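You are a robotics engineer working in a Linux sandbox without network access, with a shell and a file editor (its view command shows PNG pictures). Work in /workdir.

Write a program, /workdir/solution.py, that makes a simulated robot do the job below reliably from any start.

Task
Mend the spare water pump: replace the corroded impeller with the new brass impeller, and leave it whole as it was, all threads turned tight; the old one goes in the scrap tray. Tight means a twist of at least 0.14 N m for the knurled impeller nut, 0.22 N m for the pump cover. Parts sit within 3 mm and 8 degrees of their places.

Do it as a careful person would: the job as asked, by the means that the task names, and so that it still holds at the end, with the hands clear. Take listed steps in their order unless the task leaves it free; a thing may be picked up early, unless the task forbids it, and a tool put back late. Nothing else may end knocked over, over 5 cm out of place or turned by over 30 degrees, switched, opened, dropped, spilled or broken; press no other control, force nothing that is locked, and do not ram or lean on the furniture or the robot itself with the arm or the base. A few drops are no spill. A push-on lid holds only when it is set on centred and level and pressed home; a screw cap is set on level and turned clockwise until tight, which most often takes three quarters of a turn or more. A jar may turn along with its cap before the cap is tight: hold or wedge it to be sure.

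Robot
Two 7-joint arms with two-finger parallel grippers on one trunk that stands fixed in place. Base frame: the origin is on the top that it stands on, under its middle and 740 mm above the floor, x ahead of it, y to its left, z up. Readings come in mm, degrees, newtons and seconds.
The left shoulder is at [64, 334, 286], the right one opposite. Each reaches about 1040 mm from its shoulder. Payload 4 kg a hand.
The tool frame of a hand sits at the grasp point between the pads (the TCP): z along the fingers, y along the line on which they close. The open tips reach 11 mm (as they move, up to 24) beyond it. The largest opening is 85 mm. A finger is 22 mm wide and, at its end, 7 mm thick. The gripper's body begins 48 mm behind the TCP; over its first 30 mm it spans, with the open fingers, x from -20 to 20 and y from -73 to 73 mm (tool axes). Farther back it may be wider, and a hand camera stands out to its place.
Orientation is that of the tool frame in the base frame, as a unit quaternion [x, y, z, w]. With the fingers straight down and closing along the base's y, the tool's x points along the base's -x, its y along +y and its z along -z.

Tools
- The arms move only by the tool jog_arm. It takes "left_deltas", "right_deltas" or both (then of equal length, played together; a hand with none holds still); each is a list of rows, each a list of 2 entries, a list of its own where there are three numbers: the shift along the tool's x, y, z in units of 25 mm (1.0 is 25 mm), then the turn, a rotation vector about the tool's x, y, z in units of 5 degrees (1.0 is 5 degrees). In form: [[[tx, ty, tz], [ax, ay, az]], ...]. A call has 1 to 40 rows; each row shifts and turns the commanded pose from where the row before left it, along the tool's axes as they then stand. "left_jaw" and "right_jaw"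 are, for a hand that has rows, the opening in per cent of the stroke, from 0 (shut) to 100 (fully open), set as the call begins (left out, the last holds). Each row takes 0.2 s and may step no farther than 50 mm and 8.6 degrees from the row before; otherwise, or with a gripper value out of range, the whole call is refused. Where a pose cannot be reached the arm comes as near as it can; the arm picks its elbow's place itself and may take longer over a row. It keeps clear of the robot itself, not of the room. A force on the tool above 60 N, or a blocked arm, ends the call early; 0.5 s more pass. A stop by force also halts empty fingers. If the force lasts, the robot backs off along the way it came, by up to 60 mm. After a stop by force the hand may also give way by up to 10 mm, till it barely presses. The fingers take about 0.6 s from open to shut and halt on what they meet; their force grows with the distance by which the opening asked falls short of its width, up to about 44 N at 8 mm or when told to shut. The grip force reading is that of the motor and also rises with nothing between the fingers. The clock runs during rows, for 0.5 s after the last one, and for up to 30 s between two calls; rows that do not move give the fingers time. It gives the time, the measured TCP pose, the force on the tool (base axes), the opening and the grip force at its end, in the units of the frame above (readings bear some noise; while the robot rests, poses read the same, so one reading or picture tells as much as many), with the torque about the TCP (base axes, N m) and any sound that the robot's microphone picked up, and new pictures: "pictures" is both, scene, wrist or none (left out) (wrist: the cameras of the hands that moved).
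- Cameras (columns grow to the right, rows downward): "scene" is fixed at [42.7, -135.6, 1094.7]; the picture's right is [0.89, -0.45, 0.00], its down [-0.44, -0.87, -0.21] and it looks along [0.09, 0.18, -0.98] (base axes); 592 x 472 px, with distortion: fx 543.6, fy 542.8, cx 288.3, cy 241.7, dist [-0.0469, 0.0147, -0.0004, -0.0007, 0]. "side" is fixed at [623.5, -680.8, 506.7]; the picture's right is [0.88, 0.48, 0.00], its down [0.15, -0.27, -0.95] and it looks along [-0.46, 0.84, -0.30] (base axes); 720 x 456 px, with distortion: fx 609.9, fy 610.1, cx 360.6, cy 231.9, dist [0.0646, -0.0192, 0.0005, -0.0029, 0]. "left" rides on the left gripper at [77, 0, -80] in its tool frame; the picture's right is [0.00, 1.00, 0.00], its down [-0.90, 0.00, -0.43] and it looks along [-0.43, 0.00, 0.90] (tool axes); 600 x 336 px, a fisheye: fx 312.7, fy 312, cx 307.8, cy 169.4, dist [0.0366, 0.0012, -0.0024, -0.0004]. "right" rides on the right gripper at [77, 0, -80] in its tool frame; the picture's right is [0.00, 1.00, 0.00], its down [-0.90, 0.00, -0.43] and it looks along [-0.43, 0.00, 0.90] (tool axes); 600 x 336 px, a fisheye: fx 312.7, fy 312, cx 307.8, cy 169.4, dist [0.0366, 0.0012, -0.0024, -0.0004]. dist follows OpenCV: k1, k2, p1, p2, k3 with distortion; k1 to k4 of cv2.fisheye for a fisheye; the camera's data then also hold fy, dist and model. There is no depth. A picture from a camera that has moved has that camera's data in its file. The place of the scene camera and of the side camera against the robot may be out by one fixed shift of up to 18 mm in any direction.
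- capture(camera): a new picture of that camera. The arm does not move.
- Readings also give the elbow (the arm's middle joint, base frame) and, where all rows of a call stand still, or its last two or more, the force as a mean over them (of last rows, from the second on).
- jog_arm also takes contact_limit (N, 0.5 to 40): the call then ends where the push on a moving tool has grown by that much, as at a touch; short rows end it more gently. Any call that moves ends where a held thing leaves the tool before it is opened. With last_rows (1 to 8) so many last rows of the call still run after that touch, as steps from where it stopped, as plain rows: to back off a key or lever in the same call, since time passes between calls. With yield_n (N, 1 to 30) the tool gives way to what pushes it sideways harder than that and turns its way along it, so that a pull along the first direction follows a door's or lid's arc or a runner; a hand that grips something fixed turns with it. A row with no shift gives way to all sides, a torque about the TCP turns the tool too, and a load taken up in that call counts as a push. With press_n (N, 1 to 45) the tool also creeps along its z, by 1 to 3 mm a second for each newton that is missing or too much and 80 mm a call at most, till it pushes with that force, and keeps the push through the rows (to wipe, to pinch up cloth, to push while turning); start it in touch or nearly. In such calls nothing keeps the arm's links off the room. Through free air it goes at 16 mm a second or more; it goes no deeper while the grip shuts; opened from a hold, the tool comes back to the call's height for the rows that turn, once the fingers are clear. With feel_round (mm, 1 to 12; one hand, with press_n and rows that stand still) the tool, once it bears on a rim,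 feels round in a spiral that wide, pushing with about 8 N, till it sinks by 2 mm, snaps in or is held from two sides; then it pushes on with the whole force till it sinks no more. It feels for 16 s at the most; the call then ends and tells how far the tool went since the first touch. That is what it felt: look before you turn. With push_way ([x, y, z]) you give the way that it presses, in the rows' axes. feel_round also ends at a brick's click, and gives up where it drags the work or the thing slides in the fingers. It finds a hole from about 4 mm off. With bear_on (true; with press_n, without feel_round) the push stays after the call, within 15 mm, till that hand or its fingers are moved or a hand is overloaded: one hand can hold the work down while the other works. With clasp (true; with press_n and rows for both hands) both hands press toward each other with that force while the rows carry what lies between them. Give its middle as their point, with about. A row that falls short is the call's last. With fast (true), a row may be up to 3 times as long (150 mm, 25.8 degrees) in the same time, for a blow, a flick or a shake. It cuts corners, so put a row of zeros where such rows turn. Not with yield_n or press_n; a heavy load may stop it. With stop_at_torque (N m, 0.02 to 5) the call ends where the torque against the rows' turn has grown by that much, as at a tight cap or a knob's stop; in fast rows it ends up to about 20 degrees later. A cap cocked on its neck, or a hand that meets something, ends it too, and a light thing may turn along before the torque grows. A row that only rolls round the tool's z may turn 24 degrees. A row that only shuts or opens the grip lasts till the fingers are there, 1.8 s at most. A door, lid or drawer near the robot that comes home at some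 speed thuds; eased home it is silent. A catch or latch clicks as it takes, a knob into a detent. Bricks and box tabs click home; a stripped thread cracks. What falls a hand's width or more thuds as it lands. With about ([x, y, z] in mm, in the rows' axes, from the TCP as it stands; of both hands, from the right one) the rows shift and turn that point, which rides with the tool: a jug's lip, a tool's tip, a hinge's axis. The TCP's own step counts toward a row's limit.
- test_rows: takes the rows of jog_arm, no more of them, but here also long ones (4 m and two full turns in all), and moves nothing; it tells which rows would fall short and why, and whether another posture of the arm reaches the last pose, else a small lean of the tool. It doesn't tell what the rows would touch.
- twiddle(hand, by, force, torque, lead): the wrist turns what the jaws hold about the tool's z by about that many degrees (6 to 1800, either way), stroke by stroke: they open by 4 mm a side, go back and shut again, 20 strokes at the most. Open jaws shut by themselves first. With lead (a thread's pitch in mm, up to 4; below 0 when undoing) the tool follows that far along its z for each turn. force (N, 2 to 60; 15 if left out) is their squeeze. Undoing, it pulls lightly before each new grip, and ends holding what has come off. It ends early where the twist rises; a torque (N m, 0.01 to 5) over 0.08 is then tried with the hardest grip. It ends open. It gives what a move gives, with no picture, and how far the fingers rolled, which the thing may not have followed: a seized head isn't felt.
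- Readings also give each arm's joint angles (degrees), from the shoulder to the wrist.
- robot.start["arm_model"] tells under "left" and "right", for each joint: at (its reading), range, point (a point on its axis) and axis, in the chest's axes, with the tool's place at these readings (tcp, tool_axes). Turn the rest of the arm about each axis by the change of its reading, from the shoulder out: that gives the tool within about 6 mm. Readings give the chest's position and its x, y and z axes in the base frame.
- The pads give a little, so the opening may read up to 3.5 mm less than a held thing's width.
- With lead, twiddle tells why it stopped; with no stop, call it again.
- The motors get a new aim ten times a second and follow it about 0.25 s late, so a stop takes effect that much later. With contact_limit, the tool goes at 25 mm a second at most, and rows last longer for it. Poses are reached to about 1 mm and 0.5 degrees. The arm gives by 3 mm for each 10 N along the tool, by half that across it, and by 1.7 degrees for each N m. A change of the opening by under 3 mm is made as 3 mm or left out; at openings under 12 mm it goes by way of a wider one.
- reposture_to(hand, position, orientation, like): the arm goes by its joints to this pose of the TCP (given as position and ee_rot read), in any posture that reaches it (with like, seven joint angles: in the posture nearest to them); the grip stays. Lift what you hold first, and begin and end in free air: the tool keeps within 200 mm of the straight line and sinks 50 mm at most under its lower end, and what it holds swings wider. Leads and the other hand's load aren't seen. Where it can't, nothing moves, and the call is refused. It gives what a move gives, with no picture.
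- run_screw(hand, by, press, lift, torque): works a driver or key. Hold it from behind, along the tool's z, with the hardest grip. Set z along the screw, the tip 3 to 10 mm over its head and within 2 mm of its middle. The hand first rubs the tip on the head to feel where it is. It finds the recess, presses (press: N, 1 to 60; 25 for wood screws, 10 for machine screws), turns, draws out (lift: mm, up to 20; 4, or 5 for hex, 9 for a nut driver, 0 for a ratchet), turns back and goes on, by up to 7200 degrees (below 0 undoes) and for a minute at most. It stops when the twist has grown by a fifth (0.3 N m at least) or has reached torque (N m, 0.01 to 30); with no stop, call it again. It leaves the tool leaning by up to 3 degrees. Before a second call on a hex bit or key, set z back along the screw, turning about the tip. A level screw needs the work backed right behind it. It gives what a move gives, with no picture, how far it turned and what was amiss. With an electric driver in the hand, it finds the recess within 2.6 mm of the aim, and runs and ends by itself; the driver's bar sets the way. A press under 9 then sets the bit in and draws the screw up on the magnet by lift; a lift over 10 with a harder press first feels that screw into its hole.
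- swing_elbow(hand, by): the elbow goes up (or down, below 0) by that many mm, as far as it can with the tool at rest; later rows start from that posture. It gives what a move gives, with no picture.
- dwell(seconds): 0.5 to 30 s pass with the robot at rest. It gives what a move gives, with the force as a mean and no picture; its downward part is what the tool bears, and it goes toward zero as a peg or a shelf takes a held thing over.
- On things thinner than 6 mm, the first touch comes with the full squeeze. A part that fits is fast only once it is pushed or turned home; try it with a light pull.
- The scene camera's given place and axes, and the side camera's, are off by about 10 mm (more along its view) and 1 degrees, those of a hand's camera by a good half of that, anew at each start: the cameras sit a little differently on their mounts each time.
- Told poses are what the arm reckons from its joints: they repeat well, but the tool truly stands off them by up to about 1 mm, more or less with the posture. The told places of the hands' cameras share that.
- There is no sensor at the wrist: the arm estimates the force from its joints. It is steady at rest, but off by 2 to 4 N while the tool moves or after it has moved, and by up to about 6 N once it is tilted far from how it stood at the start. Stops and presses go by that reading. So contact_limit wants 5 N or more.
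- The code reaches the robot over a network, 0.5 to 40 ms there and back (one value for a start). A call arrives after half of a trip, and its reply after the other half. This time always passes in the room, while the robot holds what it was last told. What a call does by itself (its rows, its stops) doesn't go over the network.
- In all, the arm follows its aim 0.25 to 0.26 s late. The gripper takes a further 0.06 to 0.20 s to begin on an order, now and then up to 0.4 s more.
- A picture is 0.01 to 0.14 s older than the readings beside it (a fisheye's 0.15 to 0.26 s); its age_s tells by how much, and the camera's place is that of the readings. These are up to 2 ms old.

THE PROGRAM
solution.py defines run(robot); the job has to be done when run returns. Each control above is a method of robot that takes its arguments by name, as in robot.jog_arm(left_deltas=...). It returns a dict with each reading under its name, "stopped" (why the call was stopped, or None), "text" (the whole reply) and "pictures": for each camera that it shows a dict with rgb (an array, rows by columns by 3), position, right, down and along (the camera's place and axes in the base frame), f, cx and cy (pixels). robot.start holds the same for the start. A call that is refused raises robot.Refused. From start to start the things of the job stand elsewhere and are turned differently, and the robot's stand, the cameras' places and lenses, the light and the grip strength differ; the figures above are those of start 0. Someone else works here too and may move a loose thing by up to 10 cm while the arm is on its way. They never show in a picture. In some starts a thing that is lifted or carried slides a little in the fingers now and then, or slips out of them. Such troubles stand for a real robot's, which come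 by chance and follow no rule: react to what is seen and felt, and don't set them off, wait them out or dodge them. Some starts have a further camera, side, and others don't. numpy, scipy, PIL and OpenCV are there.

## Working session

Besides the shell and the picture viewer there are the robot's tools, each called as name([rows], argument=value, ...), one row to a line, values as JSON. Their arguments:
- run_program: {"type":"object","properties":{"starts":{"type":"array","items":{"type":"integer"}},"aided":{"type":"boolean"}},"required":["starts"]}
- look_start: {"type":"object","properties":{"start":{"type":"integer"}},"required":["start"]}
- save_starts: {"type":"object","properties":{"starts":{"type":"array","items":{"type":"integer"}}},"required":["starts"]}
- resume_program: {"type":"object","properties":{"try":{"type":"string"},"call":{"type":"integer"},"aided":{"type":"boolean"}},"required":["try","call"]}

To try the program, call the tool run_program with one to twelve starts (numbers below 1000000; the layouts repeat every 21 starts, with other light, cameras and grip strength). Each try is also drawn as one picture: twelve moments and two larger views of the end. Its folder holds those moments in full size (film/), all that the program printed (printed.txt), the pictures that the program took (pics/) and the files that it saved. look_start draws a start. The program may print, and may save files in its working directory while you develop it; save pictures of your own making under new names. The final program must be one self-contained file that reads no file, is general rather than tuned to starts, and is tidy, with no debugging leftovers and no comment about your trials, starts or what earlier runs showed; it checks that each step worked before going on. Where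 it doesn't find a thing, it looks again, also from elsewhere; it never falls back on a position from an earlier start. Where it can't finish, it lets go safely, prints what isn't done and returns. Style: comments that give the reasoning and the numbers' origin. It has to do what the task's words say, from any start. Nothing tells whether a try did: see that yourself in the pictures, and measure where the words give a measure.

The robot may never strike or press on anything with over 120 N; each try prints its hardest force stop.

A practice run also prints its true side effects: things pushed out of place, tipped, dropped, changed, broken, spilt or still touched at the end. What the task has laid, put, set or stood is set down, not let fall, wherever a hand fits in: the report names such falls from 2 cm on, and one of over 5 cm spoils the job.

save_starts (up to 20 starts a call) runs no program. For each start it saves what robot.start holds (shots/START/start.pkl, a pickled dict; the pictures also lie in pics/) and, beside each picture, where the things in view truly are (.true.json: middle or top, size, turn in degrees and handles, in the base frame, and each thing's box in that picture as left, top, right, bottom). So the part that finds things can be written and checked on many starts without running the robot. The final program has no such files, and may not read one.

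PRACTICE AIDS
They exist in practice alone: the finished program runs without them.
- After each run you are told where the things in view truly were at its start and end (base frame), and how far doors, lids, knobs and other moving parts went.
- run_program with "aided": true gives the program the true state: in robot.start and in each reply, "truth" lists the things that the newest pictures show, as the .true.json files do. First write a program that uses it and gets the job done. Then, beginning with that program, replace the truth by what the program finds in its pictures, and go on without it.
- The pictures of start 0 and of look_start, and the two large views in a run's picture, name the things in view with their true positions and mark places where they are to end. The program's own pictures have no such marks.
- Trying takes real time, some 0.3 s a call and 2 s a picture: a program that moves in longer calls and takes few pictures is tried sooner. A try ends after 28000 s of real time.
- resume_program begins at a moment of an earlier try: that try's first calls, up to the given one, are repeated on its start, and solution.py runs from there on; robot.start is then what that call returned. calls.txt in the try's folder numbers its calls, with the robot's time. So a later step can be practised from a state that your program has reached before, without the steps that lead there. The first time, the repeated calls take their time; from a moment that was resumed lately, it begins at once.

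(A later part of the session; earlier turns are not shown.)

```bash
cd /workdir && cat src/hook.py && cat x_gym.py && cat lg.py && cat build.sh && cat ed.py
```

```text
# ======================= DEV HOOK (not in the final program) =======================
import functools, pickle, time, traceback
_L = open('log.txt', 'w'); _T = {}; _N = {'reach': 0, 'look': 0}; _J = []; _NOTE = []; _CHEAT = False
np.set_printoptions(precision=1, suppress=True, linewidth=200)
_NAMES = {'pump cover': 'pump cover', 'diffuser ring': 'diffuser ring', 'impeller nut': 'knurled impeller nut', 'corroded impeller': 'corroded impeller', 'brass impeller': 'new brass impeller'}
def _log(*a): print(*a, file=_L, flush=True)
def _truth(r):
    for t in r.get('truth') or []: _T[t['name']] = t
def _true(part):
    t = _T.get(_NAMES[part.name]); return t and (np.array(t['centre']), t.get('yaw'), t.get('tilt'))
def _belief(p): return f"{p.place} g{p.ground} tilt {np.degrees(np.arccos(p.axis[2])):.0f} yaw {p.yaw:.0f}"
_send = Arm.send
def _send2(self, rows, **o):
    try: return _send(self, rows, **o)
    finally:
        r = self.read; _truth(r); heard = [l for l in r['text'].split('\n') if 'heard' in l]
        _log(f"    t={r['time_s']:.1f} n={len(rows)} {o} p={self.place} d={self.place - self.aim} yaw={self.yaw:.0f} lean={self.lean} F={r['left_ft_force']} Tz={r['left_ft_torque'][2]} w={r['left_width']} g={r['left_finger_force']}", (r['stopped'] or '')[:150], *heard)
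        for l in r['text'].split('\n'):
            if 'out of reach' in l: _log('    REACH', l[:300])
        if heard: _NOTE.append(f"t={r['time_s']:.0f} {heard[0][7:30]}")
        if 'feel_round' in o or 'press_n' in o: _NOTE.append(f"t={r['time_s']:.0f} {'feel' if 'feel_round' in o else 'rock'} {self.load and self.load.part.name[:8]} z={self.place[2]}")
Arm.send = _send2
_reaches = Arm.reaches
def _reaches2(self, *w): _N['reach'] += 1; return _reaches(self, *w)
Arm.reaches = _reaches2
def _look(self):
    self.arm.settle()
    r = self.robot.capture(camera='left'); _truth(r); _N['look'] += 1
    view = View(r['pictures']['left'], self.mount, self.shift)
    state = dict(shift=self.shift, axis=self.axis, tray=self.tray, yaws=self.yaws, t=self.arm.read['time_s'], misses=list(self.misses), truth=dict(_T),
                 parts={p.name: {k: v for k, v in vars(p).items() if k in ('place', 'axis', 'ground', 'yaw', 'in_pump', 'loose', 'seat_yaw')} for p in self.parts})
    pickle.dump((view.picture, self.mount, self.arm.pose, r.get('truth'), list(_J), state), open(f"look{_N['look']:03d}.pkl", 'wb'))
    _log('    LOOK', _N['look'])
    if self.table: self.table.add(view)
    return view
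Job.look = _look
_posture = posture
def posture(views, part, xy, reach, *a, **k):
    out = _posture(views, part, xy, reach, *a, **k)
    if _J and _J[-1].startswith('spot'): _log('    FIT %.2f' % out[0], out[1:])
    return out
def _wrong(part):
    t = _true(part)
    if not t or part.in_pump: return False
    cls = lambda tilt: 0 if tilt < 40 else 1 if tilt < 150 else 0 if part.name == 'impeller nut' else 2
    return apart(part.place, t[0]) > 8 or cls(t[2]) != cls(np.degrees(np.arccos(part.axis[2])))
def _wrap(name):
    f = getattr(Job, name)
    @functools.wraps(f)
    def g(self, *a, **k):
        part = next((x for x in a if isinstance(x, Part)), self.arm.load and self.arm.load.part); n = _N['reach']; t0 = time.process_time()
        _J.append(name + (':' + part.name if part else ''))
        if name != 'route': _log('>' * len(_J), _J[-1], f"t={self.arm.read['time_s']:.0f}")
        try:
            out = f(self, *a, **k)
            if name == 'route': _log('    ROUTE', a[1], 'slant', a[0][0][0].slant, out and (out[1].slant, out[1].width, len(out[0]), out[0][-1]), 'tests', _N['reach'] - n)
            elif name in ('sight_pump', 'unscrew'): _log('    AXIS', out, self.axis, np.round(self.mount, 2).tolist(), self.yaws, _true(self.cover))
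            elif name == 'find_shaft': _log('    SHAFT', self.old.yaw - 22.5, _true(self.old))
            elif name == 'find_tray': _log('    TRAY', self.tray, _T.get('scrap tray', {}).get('centre'))
            elif name in ('find_part', 'spot', 'recover'):
                bad = out is not False and _wrong(part)
                _log('    PART', out, _belief(part), part.in_pump, 'true', _true(part), 'WRONG' * int(bad), f'cpu {time.process_time() - t0:.1f}')
                if bad and name != 'recover': _NOTE.append(f"t={self.arm.read['time_s']:.0f} WRONG {_J[-1][:14]}")
                if bad and _CHEAT and name == 'find_part':
                    t = _true(part); part.place = t[0][:2]; part.ground = 0
            elif out is not None: _log('    =', name, out)
            if out is False and name in ('seat', 'spot', 'screw_on', 'stands_home', 'sight_pump'): _NOTE.append(f"t={self.arm.read['time_s']:.0f} FALSE {_J[-1][:16]}")
            return out
        except Exception as e:
            _log('    !!', name, repr(e)); raise
        finally: _J.pop()
    setattr(Job, name, g)
for _n in 'find_pump sight_pump find_tray find_impeller find_part spot find_shaft route pick lay_aside take_out recover unscrew screw_on stands_home seat put_aside scrap refit let_go'.split(): _wrap(_n)
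_run = run
def run(robot):
    _truth(robot.start); box = []; init = Job.__init__
    def init2(self, r): init(self, r); box.append(self)
    Job.__init__ = init2
    try: _run(robot)
    except Exception: print(traceback.format_exc()[-600:]); _log(traceback.format_exc())
    print(f"t={box[0].arm.read['time_s']:.0f}", _N, *_NOTE[:14], sep=' | ')

# ---- experiment: tip parts over on purpose and stand them up again (dev only)
_CHEAT = True
def _steps(self):
    arm = self.arm; _WHICH = __WHICH__
    def take(part, key):
        def route_to(part):
            choices = [(Hold.on(part, part.axis, yaw, lean), yaw, lean) for yaw in self.yaws_at(part.place, part.yaw) for lean in (0, 20, -20, LEAN, -LEAN)]
            choices = [c for c in choices if c[0] and not c[0].askew]
            return next(filter(None, (self.route([c for c in choices if c[0].slant == s], part.place, part.ground) for s in sorted({c[0].slant for c in choices}, key=key))), None)
        self.route_to = route_to
        try: self.pick(part)
        finally: del self.route_to
    def put(part, lean):
        for xy in islice(self.table.spots(self.things(but=part), part.radius, arm.place), 20):
            if self.lay(xy, 0, lean, chosen=True): return
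        self.lay_aside()
    def lose(part):
        part.place = part.place + [40, -30]; self.misses = []; self.find_part(part)
    def tip(part):
        if part.axis[2] > 0.9:
            arm.load or take(part, lambda s: s); put(part, -45 if arm.load.slant < -30 else 0)
        return part.axis[2] < 0.9
    def invert(part):
        if part.on_side:
            arm.load or take(part, lambda s: -abs(s)); put(part, int(np.clip(wrap(180 - arm.load.slant), -LEAN, LEAN)))
        return not part.on_side
    def right(part):
        if part.axis[2] < 0.9:
            self.take(part); self.lay_aside()
        return part.axis[2] > 0.9
    def gym(part):
        tries = []
        for f in (tip, invert, right):
            _log('GYM', f.__name__, part.name); self.persist(part, f if f is right else lambda p: f(p) or len(self.misses) > 2 or tries.append(1) or len(tries) > 2); tries.clear()
            print(part.name[:8], f.__name__, _true(part)[2], end='; ')
            if f is not right: lose(part)
    def go():
        for view in self.tour([]): pass
        for part in (self.new, self.cover, self.diffuser, self.nut, self.old):
            if part is self.old: self.find_shaft()
            if part is not self.new: self.persist(part, self.put_aside)
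            if part.name[:3] in _WHICH: gym(part)
            if part.name[:3] == _WHICH[-1]: break
    return [('fold', self.fold_right_arm), ('pump', self.find_pump), ('tray', self.find_tray), ('brass', self.find_impeller), ('gym', go)]
Job.steps = _steps
import sys,re
# lg.py RUNDIR t0 t1 [nomoves]  -> compact log excerpt
d,t0,t1=sys.argv[1],float(sys.argv[2]),float(sys.argv[3]); t=0
for l in open(f'/workdir/runs/{d}/log.txt'):
    m=re.search(r't=([0-9.]+)',l)
    if m: t=float(m.group(1))
    if t0<=t<=t1 and not (len(sys.argv)>4 and l.startswith('    t=')):
        l=re.sub(r'np\.(float|int)\d+|array','',l); l=re.sub(r'(\d\.\d\d)\d+',r'\1',l); l=re.sub(r' +',' ',l)
        l=l.replace("stopped in row","STOP").replace("(left hand): the force on the tool changed by as much as was asked; the commanded pose now lies on the row's line, as far along as t","contact").replace("'contact_limit'","cl").replace("'left_jaw'","jaw").replace(' lean=0','').replace(' {}','')
        print(l.rstrip()[:230])
#!/bin/sh
# build.sh [dev [extra.py]] -> solution.py
cd /workdir
cat src/head.py src/see.py src/arm.py src/job.py > solution.py
[ "$1" = dev ] && cat src/hook.py >> solution.py
[ -n "$2" ] && cat "$2" >> solution.py
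python3 -c "import ast;ast.parse(open('solution.py').read())" && wc -l solution.py
class Ed:
    def __init__(s,f): s.f='/workdir/src/'+f+'.py'; s.t=open(s.f).read()
    def rep(s,a,b):
        assert s.t.count(a)==1,(s.t.count(a),a); s.t=s.t.replace(a,b); open(s.f,'w').write(s.t); return s
    def between(s,a,b,new):
        i=s.t.index(a); j=s.t.index(b,i); s.t=s.t[:i]+new+s.t[j:]; open(s.f,'w').write(s.t); return s
```

```bash
cd /workdir && ls runs | tail -20 && python3 lg.py 034_start5 0 2000 x | head -150
```

```text
031_start4
031_start5
032_start0
032_start10
032_start11
032_start12
032_start14
032_start15
032_start16
032_start17
032_start18
032_start19
032_start4
032_start6
033_start1
033_start2
034_start18
034_start4
034_start5
034_start7
> find_pump t=14
 LOOK 1
>> sight_pump t=18
 LOOK 2
 LOOK 3
 LOOK 4
 LOOK 5
 LOOK 6
 LOOK 7
 LOOK 8
 LOOK 9
 AXIS True [ 149.7 -131. ] [-1.61, -1.08, 9.44, -0.42, -0.18, -0.07] ((-187.5), (37.5)) (([ 150., -130., 169.]), 90.0, 0)
> find_tray t=39
 LOOK 10
 TRAY [132. 56.5] [130.0, 60.0, 11.0]
> find_impeller t=46
 LOOK 11
 LOOK 12
 LOOK 13
 LOOK 14
 LOOK 15
 LOOK 16
 LOOK 17
GYM tip brass impeller
> pick:brass impeller t=108
 ROUTE [287.6 -69.9] slant -38 (-38, 22.3, 4, (([327.6, -57.8, 77.4]), (16.86), 38)) tests 2
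>> spot:brass impeller t=113
 LOOK 18
 FIT 0.55 (([287.6, -67.5]), ([0., 0., 1.]), 0)
 PART True [288.1 -68.4] g0 tilt 0 yaw 22 False true (([287., -67., 12.]), 85.0, 0) cpu 0.2
 ROUTE [269.7 19. ] slant -38 None tests 3
 ROUTE [279.7 59. ] slant -38 None tests 2
 ROUTE [ 289.7 -181. ] slant -38 (-38, 22.3, 4, (([ 313.4, -126.1, 76.7]), (-113.35), -45)) tests 1
> spot:brass impeller t=134
 LOOK 19
 FIT 0.49 (([ 279.7, -189.3]), ([ 0.2, 0.8, -0.6]), 0)
 PART True [ 279.7 -189.3] g0 tilt 128 yaw 75 False true (([ 281., -188., 16.]), -9.0, 129) cpu 0.1
> find_part:brass impeller t=139
 LOOK 20
 LOOK 21
 PART None [ 278.7 -190.2] g0 tilt 128 yaw 75 False true (([ 281., -188., 16.]), -9.0, 129) cpu 8.3
GYM invert brass impeller
> pick:brass impeller t=155
 ROUTE [ 278.7 -190.2] slant 166 None tests 6
 ROUTE [ 278.7 -190.2] slant -166 None tests 6
 ROUTE [ 278.7 -190.2] slant -148 (-148, 52, 4, (([ 271.1, -218.6, 83.5]), (-105.0), 20)) tests 1
>> spot:brass impeller t=160
 LOOK 22
 FIT 0.92 (([ 276.4, -190.2]), ([-0.2, 0.8, -0.6]), 0)
 PART True [ 276.4 -190.2] g0 tilt 128 yaw 105 False true (([ 281., -188., 16.]), -9.0, 129) cpu 0.1
 ROUTE [ 276.4 -190.2] slant 166 None tests 12
 ROUTE [ 276.4 -190.2] slant -166 None tests 6
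 ROUTE [ 276.4 -190.2] slant -148 None tests 6
 ROUTE [ 276.4 -190.2] slant 148 None tests 12
 ROUTE [ 276.4 -190.2] slant 128 (128, 52, 4, (([ 278.2, -197.1, 87.4]), (-255.0), 0)) tests 1
>> spot:brass impeller t=169
 LOOK 23
 FIT 0.52 (([ 279.9, -187.9]), ([ 0.4, 0.7, -0.6]), 0)
 PART True [ 279.9 -187.9] g0 tilt 128 yaw 60 False true (([ 281., -188., 16.]), -9.0, 129) cpu 0.1
 ROUTE [ 279.9 -187.9] slant 166 None tests 0
 ROUTE [ 279.9 -187.9] slant -166 None tests 0
 ROUTE [ 279.9 -187.9] slant -148 None tests 0
 ROUTE [ 279.9 -187.9] slant 148 None tests 0
 ROUTE [ 279.9 -187.9] slant -128 None tests 0
 ROUTE [ 279.9 -187.9] slant 128 None tests 0
 ROUTE [ 279.9 -187.9] slant 108 None tests 0
 ROUTE [ 279.9 -187.9] slant -108 None tests 0
 ROUTE [ 279.9 -187.9] slant 90 (90, 52, 4, (([ 296.4, -159.4, 73.6]), (59.99), 38)) tests 1
>> spot:brass impeller t=180
 LOOK 24
 FIT 0.59 (([ 283.5, -184.3]), ([ 0.4, 0.7, -0.6]), 0)
 PART True [ 283.5 -184.3] g0 tilt 128 yaw 60 False true (([ 281., -188., 16.]), -9.0, 129) cpu 0.1
 ROUTE [ 289.7 -181. ] slant 90 None tests 0
 ROUTE [ 279.7 -221. ] slant 90 None tests 2
 ROUTE [ 279.7 -261. ] slant 90 None tests 2
 ROUTE [ 239.7 -271. ] slant 90 None tests 0
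 ROUTE [289.7 -91. ] slant 90 None tests 0
 ROUTE [ 279.7 -301. ] slant 90 None tests 2
 ROUTE [ 199.7 -281. ] slant 90 None tests 2
 ROUTE [279.7 -51. ] slant 90 None tests 0
 ROUTE [ 239.7 -311. ] slant 90 None tests 2
 ROUTE [ 299.7 -141. ] slant 90 None tests 0
 ROUTE [ 199.7 -321. ] slant 90 None tests 2
 ROUTE [ 169.7 -301. ] slant 90 None tests 2
 ROUTE [279.7 -11. ] slant 90 None tests 3
 ROUTE [239.7 -1. ] slant 90 None tests 0
 ROUTE [279.7 29. ] slant 90 None tests 5
 ROUTE [259.7 59. ] slant 90 None tests 6
 ROUTE [ 139.7 -271. ] slant 90 None tests 0
 ROUTE [ 299.7 -331. ] slant 90 None tests 0
 ROUTE [ 19.7 -211. ] slant 90 None tests 0
 ROUTE [279.7 89. ] slant 90 None tests 5
> lay_aside:brass impeller t=186
 ROUTE [ 289.7 -181. ] slant 90 None tests 4
 ROUTE [ 279.7 -221. ] slant 90 (90, 52, 4, (([ 303.2, -180.2, 73.5]), (-120.0), -38)) tests 5
 !! lay_aside Blocked('the arm did not get where it was sent (out of reach)')
 ROUTE [279.7 -81. ] slant 90 None tests 0
 ROUTE [ 9.7 -131. ] slant 90 None tests 0
 ROUTE [ 9.7 -171. ] slant 90 None tests 0
 ROUTE [ 279.7 -201. ] slant 90 None tests 0
 ROUTE [ 19.7 -211. ] slant 90 None tests 0
 ROUTE [269.7 -31. ] slant 90 None tests 0
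 ROUTE [ 199.7 -281. ] slant 90 None tests 0
 ROUTE [239.7 -1. ] slant 90 None tests 0
 ROUTE [ 159.7 -291. ] slant 90 None tests 1
 ROUTE [ 239.7 -271. ] slant 90 None tests 1
 ROUTE [ 269.7 -251. ] slant 90 None tests 1
 ROUTE [ -20.3 -151. ] slant 90 None tests 1
 ROUTE [ -20.3 -191. ] slant 90 None tests 2
 ROUTE [ -10.3 -231. ] slant 90 None tests 2
 ROUTE [ -40.3 -121. ] slant 90 None tests 1
 ROUTE [279.7 9. ] slant 90 None tests 2
 ROUTE [ 179.7 -321. ] slant 90 None tests 2
 ROUTE [ 219.7 -311. ] slant 90 None tests 1
 ROUTE [ 269.7 -291. ] slant 90 None tests 0
 ROUTE [259.7 39. ] slant 90 None tests 2
> lay_aside:brass impeller t=192
 ROUTE [279.7 -81. ] slant 90 (90, 52, 4, (([285.8, -34.3, 73.5]), (-97.5), -38)) tests 1
 !! lay_aside Blocked('the arm did not get where it was sent (out of reach)')
 ROUTE [ 9.7 -131. ] slant 90 None tests 0
 ROUTE [279.7 -81. ] slant 90 None tests 0
 ROUTE [ 9.7 -171. ] slant 90 None tests 0
 ROUTE [ 279.7 -201. ] slant 90 None tests 0
 ROUTE [ 19.7 -211. ] slant 90 None tests 0
 ROUTE [249.7 -11. ] slant 90 None tests 0
 ROUTE [ 199.7 -281. ] slant 90 None tests 0
 ROUTE [279.7 -41. ] slant 90 None tests 2
 ROUTE [ 159.7 -291. ] slant 90 None tests 1
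 ROUTE [ 239.7 -271. ] slant 90 None tests 1
 ROUTE [ -20.3 -151. ] slant 90 None tests 1
 ROUTE [ 269.7 -251. ] slant 90 None tests 1
 ROUTE [ -20.3 -191. ] slant 90 None tests 2
 ROUTE [ -10.3 -231. ] slant 90 None tests 2
 ROUTE [ -40.3 -121. ] slant 90 None tests 1
 ROUTE [249.7 29. ] slant 90 None tests 3
 ROUTE [279.7 9. ] slant 90 None tests 2
 ROUTE [ 179.7 -321. ] slant 90 None tests 2
 ROUTE [ 219.7 -311. ] slant 90 None tests 1
 ROUTE [ 269.7 -291. ] slant 90 None tests 0
> lay_aside:brass impeller t=202
 ROUTE [ 9.7 -131. ] slant 90 None tests 1
 ROUTE [279.7 -81. ] slant 90 (90, 52, 4, (([285.8, -34.3, 73.5]), (-97.5), -38)) tests 1
>> spot:brass impeller t=212
 LOOK 25
 FIT 0.89 (([278.9, -84.7]), ([0., 0., 1.]), 0)
 PART True [279.5 -84.3] g0 tilt 0 yaw -6 False true (([279., -82., 12.]), 150.0, 0) cpu 0.2
> find_part:brass impeller t=216
 LOOK 26
 LOOK 27
 PART None [278.4 -85.4] g0 tilt 0 yaw -4 False true (([279., -82., 12.]), 150.0, 0) cpu 8.6
```

```bash
cd /workdir && python3 lg.py 034_start5 184 213 | grep -v "ROUTE.*None" | head -60; echo ------; python3 lg.py 034_start5 216 2000 x | grep -v "ROUTE.*None" | head -90
```

```text
 t=184.5 n=13 {cl: 7} p=[ 284.4 -183.2 33.8] d=[ 0.2 -0.2 0.4] yaw=60 lean=38 F=[0.4, 2.3, -1.0] Tz=0.15 w=66.4 g=0.1
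 t=186.1 n=1 {jaw: 0} p=[ 284.5 -183.1 33.9] d=[ 0.3 -0.1 0.5] yaw=60 lean=38 F=[0.5, 1.8, -1.1] Tz=0.09 w=48.8 g=43.6
> lay_aside:brass impeller t=186
 ROUTE [ 279.7 -221. ] slant 90 (90, 52, 4, (([ 303.2, -180.2, 73.5]), (-120.0), -38)) tests 5
 t=190.9 n=17 p=[ 154.8 -130. 231.3] d=[5.1 1. 5.3] yaw=38 F=[7.0, 3.0, 5.8] Tz=-0.06 w=48.0 g=42.5
 !! lay_aside Blocked('the arm did not get where it was sent (out of reach)')
 t=191.6 n=1 p=[ 150.3 -131.6 228. ] d=[ 0.6 -0.6 2. ] yaw=38 F=[5.9, 3.8, 8.7] Tz=0.18 w=48.0 g=43.8
> lay_aside:brass impeller t=192
 ROUTE [279.7 -81. ] slant 90 (90, 52, 4, (([285.8, -34.3, 73.5]), (-97.5), -38)) tests 1
 t=198.0 n=23 p=[278.8 -37.3 65.7] d=[-7. -3. -7.8] yaw=-98 lean=-38 F=[-0.6, 1.3, -1.1] Tz=0.09 w=48.0 g=42.5
 !! lay_aside Blocked('the arm did not get where it was sent (out of reach)')
 t=202.1 n=18 p=[ 148.5 -131.4 225.6] d=[-1.2 -0.4 -0.4] yaw=-98 F=[0.8, -0.4, -1.4] Tz=0.09 w=48.0 g=42.3
> lay_aside:brass impeller t=202
 ROUTE [279.7 -81. ] slant 90 (90, 52, 4, (([285.8, -34.3, 73.5]), (-97.5), -38)) tests 1
 t=206.8 n=17 p=[285.4 -33.8 73.7] d=[-0.4 0.5 0.2] yaw=-98 lean=-38 F=[-0.2, 2.8, -0.5] Tz=0.2 w=48.0 g=42.2
 t=210.5 n=16 {cl: 7} p=[281.2 -71.5 26.2] d=[0.5 1.3 2.3] yaw=-98 lean=-38 F=[-2.5, 3.0, 2.3] Tz=0.13 w=48.0 g=42.6
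 t=211.6 n=1 {jaw: 77.64} p=[281. -72.7 25.1] d=[0.3 0.1 1.2] yaw=-98 lean=-38 F=[-2.9, 1.7, 0.1] Tz=0.32 w=66.4 g=0.1
 t=212.5 n=2 p=[285.4 -33.4 74.7] d=[-0.4 0.9 1.2] yaw=-98 lean=-38 F=[1.0, 1.4, 0.2] Tz=-0.06 w=66.4 g=0.0
>> spot:brass impeller t=212
------
> find_part:brass impeller t=216
 LOOK 26
 LOOK 27
 PART None [278.4 -85.4] g0 tilt 0 yaw -4 False true (([279., -82., 12.]), 150.0, 0) cpu 8.6
GYM right brass impeller
> put_aside:pump cover t=236
>> take_out:pump cover t=236
>>> unscrew:pump cover t=246
 AXIS None [ 150.6 -130.6] [-1.61, -1.08, 9.44, -0.42, -0.18, -0.07] ((-187.5), (37.5)) (([ 151., -129., 180.]), -90.0, 1)
>> lay_aside:pump cover t=284
 ROUTE [ -10.3 -151. ] slant 0 (0, 54.7, 4, (([ -10.3, -151. , 121.5]), (-52.5), 0)) tests 1
>>> spot:pump cover t=297
 LOOK 28
 FIT 0.79 (([ -9.7, -152.2]), ([0., 0., 1.]), 0)
 PART True [ -8.4 -151.6] g0 tilt 0 yaw -98 False true (([ -9., -150., 29.]), 180.0, 0) cpu 0.1
 = put_aside True
GYM tip pump cover
> pick:pump cover t=301
 ROUTE [ -8.4 -151.6] slant -20 (-20, 54.7, 4, (([ -31.8, -169.5, 119.7]), (-142.5), 20)) tests 2
>> spot:pump cover t=306
 LOOK 29
 FIT 0.70 (([ -8.4, -151.6]), ([0., 0., 1.]), 0)
 PART True [ -8.8 -151. ] g0 tilt 0 yaw -98 False true (([ -9., -150., 29.]), 180.0, 0) cpu 0.1
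 ROUTE [ -10.3 -151. ] slant -20 (-20, 54.7, 5, (([ -7.7, -149. , 138.7]), (-142.5), 0)) tests 1
> spot:pump cover t=324
 LOOK 30
 FIT 0.78 (([ -7.2, -152.4]), ([0., 0., 1.]), 0)
 PART True [ -7.7 -152.4] g0 tilt 0 yaw -98 False true (([ -7., -151., 29.]), -177.0, 0) cpu 0.1
> pick:pump cover t=329
 ROUTE [ -7.7 -152.4] slant -20 (-20, 54.7, 4, (([ -31. , -170.3, 119.7]), (-142.5), 20)) tests 1
>> spot:pump cover t=332
 LOOK 31
 FIT 0.69 (([ -7.7, -152.4]), ([0., 0., 1.]), 0)
 PART True [ -7.1 -151.7] g0 tilt 0 yaw -98 False true (([ -7., -151., 29.]), -177.0, 0) cpu 0.1
 ROUTE [ -10.3 -151. ] slant -20 (-20, 54.7, 5, (([ -7.7, -149. , 138.7]), (-142.5), 0)) tests 1
> spot:pump cover t=349
 LOOK 32
 FIT 0.78 (([ -12. , -150.5]), ([0., 0., 1.]), 0)
 PART True [ -11.5 -150.5] g0 tilt 0 yaw -98 False true (([ -11., -149., 29.]), -180.0, 0) cpu 0.1
> pick:pump cover t=354
 ROUTE [ -11.5 -150.5] slant -20 (-20, 54.7, 4, (([ -34.8, -168.4, 119.7]), (-142.5), 20)) tests 1
>> spot:pump cover t=357
 LOOK 33
 FIT 0.68 (([ -9.3, -148.3]), ([0., 0., 1.]), 0)
 PART True [ -10.6 -149.6] g0 tilt 0 yaw -98 False true (([ -11., -149., 29.]), -180.0, 0) cpu 0.1
 ROUTE [ -10.3 -151. ] slant -20 (-20, 54.7, 5, (([ -7.7, -149. , 138.7]), (-142.5), 0)) tests 1
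> spot:pump cover t=374
 LOOK 34
 FIT 0.78 (([ -10.4, -155.4]), ([0., 0., 1.]), 0)
 PART True [ -10.5 -155.5] g0 tilt 0 yaw -98 False true (([ -10., -154., 29.]), 178.0, 0) cpu 0.1
> find_part:pump cover t=378
 LOOK 35
 LOOK 36
 PART None [ -10.7 -156.3] g0 tilt 0 yaw -98 False true (([ -10., -154., 29.]), 178.0, 0) cpu 7.8
GYM invert pump cover
> find_part:pump cover t=393
 LOOK 37
 LOOK 38
 PART None [ -10.7 -156. ] g0 tilt 0 yaw -98 False true (([ -10., -154., 29.]), 178.0, 0) cpu 8.2
GYM right pump cover
> put_aside:diffuser ring t=408
>> take_out:diffuser ring t=408
>> lay_aside:diffuser ring t=418
 ROUTE [ 179.7 -291. ] slant 0 (0, 41.9, 4, (([ 179.7, -291. , 96. ]), (0.0), 0)) tests 2
>>> spot:diffuser ring t=430
 LOOK 39
 FIT 0.78 (([ 181. , -288.9]), ([0., 0., 1.]), 0)
 PART True [ 181.5 -290.4] g0 tilt 0 yaw 90 False true (([ 181., -290., 15.]), 180.0, 0) cpu 0.1
 = put_aside True
GYM tip diffuser ring
> pick:diffuser ring t=434
 ROUTE [ 181.5 -290.4] slant -38 (-38, 41.9, 5, (([ 227.9, -290.4, 85.3]), (0.0), 38)) tests 10
>> spot:diffuser ring t=442
 LOOK 40
 FIT 0.78 (([ 183.1, -290.4]), ([0., 0., 1.]), 0)
 PART True [ 181.8 -290.6] g0 tilt 0 yaw 90 False true (([ 181., -290., 15.]), 180.0, 0) cpu 0.1
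> lay_aside:diffuser ring t=449
 ROUTE [ 219.7 -311. ] slant -38 (-38, 41.9, 6, (([ 252.5, -278.2, 85.3]), (45.0), 38)) tests 1
>> spot:diffuser ring t=462
 LOOK 41
 FIT 0.71 (([ 218. , -316.3]), ([0., 0., 1.]), 0)
 PART True [ 217.5 -316. ] g0 tilt 0 yaw 135 False true (([ 217., -315., 15.]), -135.0, 0) cpu 0.1
> pick:diffuser ring t=469
 ROUTE [ 217.5 -316. ] slant -38 (-38, 41.9, 4, (([ 250.3, -283.2, 85.3]), (45.0), 38)) tests 1
>> spot:diffuser ring t=472
 LOOK 42
 FIT 0.34 (([ 217.5, -303.3]), ([-0., -0., -1.]), 0)
 PART False [ 217.5 -316. ] g0 tilt 0 yaw 135 False true (([ 268., -330., 15.]), -134.0, 0) cpu 0.1
>> find_part:diffuser ring t=476
 LOOK 43
```

```bash
cd /workdir && cat slips.py && python3 slips.py '03[0-4]*' | cut -c1-220 | head -70
```

```text
import sys,re,glob
for d in sorted(glob.glob('/workdir/runs/'+sys.argv[1])):
    try: L=open(d+'/log.txt').read().split('\n')
    except Exception: continue
    for i,l in enumerate(L):
        if 'slipped' in l and 'slipped' not in L[i-1]:
            print('==',d.split('/')[-1],l.strip()[:90])
            j=max(k for k in range(i) if "'left_jaw': 0}" in L[k])
            mv=[x for x in L[j:i] if x.startswith('    t=')]
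            for x in ([mv[0]]+mv[1:][-3:]): print('  ',re.sub(r' +',' ',re.sub(r"d=\[.*?\]|F=\[.*?\]|Tz=\S+|lean=0|\(left hand\).*measured one",'',x))[:150])
            for x in L[i:i+40]:
                if 'SEE' in x: print('   TRUE',x[x.index(' true'):][:120]); break
== 030_start0 !! pick Slip('the brass impeller slipped from the fingers')
    t=368.3 n=1 {'left_jaw': 0} p=[261.6 -32.1 35.5] yaw=42 w=22.4 g=43.4 
    t=369.4 n=3 {} p=[262.4 -32. 65.6] yaw=42 w=22.4 g=44.0 
    t=370.1 n=1 {} p=[260.8 -31.6 74.2] yaw=46 w=22.4 g=43.8 
    t=371.2 n=5 {} p=[260.4 -31.5 182.8] yaw=46 w=0.0 g=31.5 stopped in row 4 
   TRUE  true (array([264., -38.,  12.]), 70.0, 0, [0.0, 24.0])
== 030_start0 !! pick Slip('the pump cover slipped from the fingers')
    t=602.0 n=1 {'left_jaw': 0} p=[ -10.2 -179.1 48.3] yaw=-98 w=55.0 g=43.5 
    t=603.2 n=3 {} p=[ -9.6 -178.8 78.5] yaw=-98 w=55.0 g=43.6 
    t=603.9 n=1 {} p=[ -9.2 -177.7 107.9] yaw=-98 w=55.0 g=43.9 
    t=605.5 n=4 {} p=[ -9.8 -178.5 239.6] yaw=-98 w=29.4 g=3.2 stopped in row 4 heard: thud
   TRUE  true (array([  20., -183.,   32.]), -147.0, 126, [-23.0, 88.0])
== 030_start15 !! pick Slip('the impeller nut slipped from the fingers')
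    t=394.8 n=1 {'left_jaw': 0} p=[ 271. -200.6 27.1] yaw=-52 w=20.4 g=32.3 
    t=395.9 n=3 {} p=[ 271.4 -199.9 57. ] yaw=-52 w=20.4 g=31.6 
    t=396.6 n=1 {} p=[ 271.4 -197.8 63.4] yaw=-52 w=20.4 g=31.7 
    t=398.0 n=5 {} p=[ 271.7 -198.6 213.3] yaw=-52 w=0.0 g=25.6 stopped in row 5 heard: thud
   TRUE  true (array([ 274., -197.,    7.]), -120.0, 0, [0.0, 14.0])
== 030_start4 !! pick Slip('the impeller nut slipped from the fingers')
    t=561.4 n=1 {'left_jaw': 0} p=[-69. -90. 27.4] yaw=-105 w=20.3 g=42.1 
    t=563.2 n=1 {} p=[-69. -88.7 64.6] yaw=-105 w=20.3 g=42.4 
    t=564.7 n=5 {} p=[-68.6 -88.1 240.9] yaw=-105 w=20.3 g=42.9 
    t=567.5 n=22 {} p=[ -20.3 -148.7 241. ] yaw=68 w=0.0 g=30.6 stopped in row 13 heard: thud
   TRUE  true (array([ -29., -142.,   21.]), 3.0, 0, [14.0, 28.0])
== 030_start6 !! pick Slip('the pump cover slipped from the fingers')
    t=772.5 n=1 {'left_jaw': 0} p=[-151.5 -232.3 48.9] yaw=-60 w=56.0 g=43.6 
    t=774.4 n=1 {} p=[-152.2 -230.1 107. ] yaw=-60 w=56.0 g=43.4 
    t=775.7 n=4 {} p=[-152.9 -229.6 240.3] yaw=-60 w=56.0 g=44.1 
    t=777.6 n=14 {} p=[ -75.9 -216.9 240. ] yaw=45 w=0.0 g=34.7 stopped in row 7 heard: thud
   TRUE  true (array([-781., -835., -711.]), 180.0, 0, [-740.0, -682.0])
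== 032_start12 !! pick Slip('the impeller nut slipped from the fingers')
    t=350.9 n=1 {'left_jaw': 0} p=[ 291. -129.5 26.5] yaw=-8 w=20.4 g=29.5 
    t=352.4 n=8 {} p=[ 290.9 -129.4 175.6] yaw=-8 w=0.0 g=24.6 stopped in row 5 
   TRUE  true (array([ 259., -166.,    7.]), 23.0, 180, [0.0, 14.0])
== 032_start15 !! lay Slip('the corroded impeller slipped from the fingers')
    t=286.9 n=1 {'left_jaw': 0} p=[ 150.3 -130. 163.5] yaw=-67 w=22.0 g=31.6 
    t=289.4 n=10 {'contact_limit': 7} p=[ 150.7 -129.6 209.3] yaw=-67 w=22.0 g=32.2 
    t=290.6 n=11 {} p=[ 149.9 -129.6 221.5] yaw=-22 w=0.0 g=26.0 stopped in row 3 
   TRUE  true (array([ 150., -130.,  140.]), 90.0, 0, [128.0, 152.0])
== 032_start15 !! lay Slip('the corroded impeller slipped from the fingers')
    t=307.9 n=1 {'left_jaw': 0} p=[ 150.5 -129.5 163.6] yaw=-67 w=22.4 g=32.0 
    t=310.4 n=10 {'contact_limit': 7} p=[ 150.9 -129.4 209.6] yaw=-67 w=22.4 g=32.0 
    t=312.5 n=11 {} p=[132.9 57.6 211.9] yaw=-22 w=0.0 g=25.7 stopped in row 8 heard: thud
   TRUE  true (array([149., -27.,  12.]), -105.0, 180, [0.0, 24.0])
== 032_start17 !! lay Slip('the diffuser ring slipped from the fingers')
    t=124.4 n=1 {'left_jaw': 0} p=[ 149.6 -129.4 175.2] yaw=-90 w=40.0 g=30.1 
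    t=126.3 n=7 {'contact_limit': 7} p=[ 149.4 -130.2 209.8] yaw=-90 w=40.0 g=30.2 
    t=131.3 n=18 {} p=[ 169.7 -289.5 93.6] yaw=45 w=0.0 g=18.4 stopped in row 18 
   TRUE  true (array([ 206., -284.,   15.]), -147.0, 0, [0.0, 30.0])
== 032_start17 !! pick Slip('the impeller nut slipped from the fingers')
    t=335.5 n=1 {'left_jaw': 0} p=[ 269.9 -210.4 26.3] yaw=-52 w=20.3 g=29.8 
    t=336.8 n=9 {} p=[ 269.4 -210.8 186.6] yaw=-52 w=0.0 g=24.3 stopped in row 5 
   TRUE  true (array([ 232., -193.,    7.]), 85.0, 180, [0.0, 14.0])
== 032_start4 !! pick Slip('the pump cover slipped from the fingers')
    t=695.9 n=1 {'left_jaw': 0} p=[-138.1 -148.8 48. ] yaw=30 w=55.8 g=42.9 
    t=697.6 n=9 {} p=[-109.4 -158.3 234.6] yaw=30 w=0.0 g=34.9 stopped in row 6 heard: thud
   TRUE  true (array([-132., -159.,   29.]), 46.0, 0, [0.0, 58.0])
== 032_start4 !! pick Slip('the pump cover slipped from the fingers')
    t=715.1 n=1 {'left_jaw': 0} p=[-132.6 -159.4 48.4] yaw=30 w=55.8 g=42.6 
    t=716.5 n=9 {} p=[-131. -157.2 191.9] yaw=30 w=0.0 g=34.4 stopped in row 5 
   TRUE  true (array([-111., -186.,   29.]), 47.0, 0, [0.0, 58.0])
== 032_start6 !! lay Slip('the impeller nut slipped from the fingers')
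    t=321.0 n=1 {'left_jaw': 0} p=[ 18.9 -200.6 183.3] yaw=-15 w=20.3 g=44.3 
    t=324.0 n=4 {'contact_limit': 7} p=[ 19.1 -200.5 191.2] yaw=75 w=20.3 g=44.2 
    t=324.9 n=2 {'contact_limit': 7} p=[ 19.1 -200.3 199.9] yaw=75 w=20.3 g=44.1 
    t=326.5 n=8 {} p=[ 70. -78.9 184.1] yaw=75 w=0.0 g=31.5 stopped in row 5 heard: thud
   TRUE  true (array([  84., -171.,   21.]), 89.0, 0, [14.0, 28.0])
```

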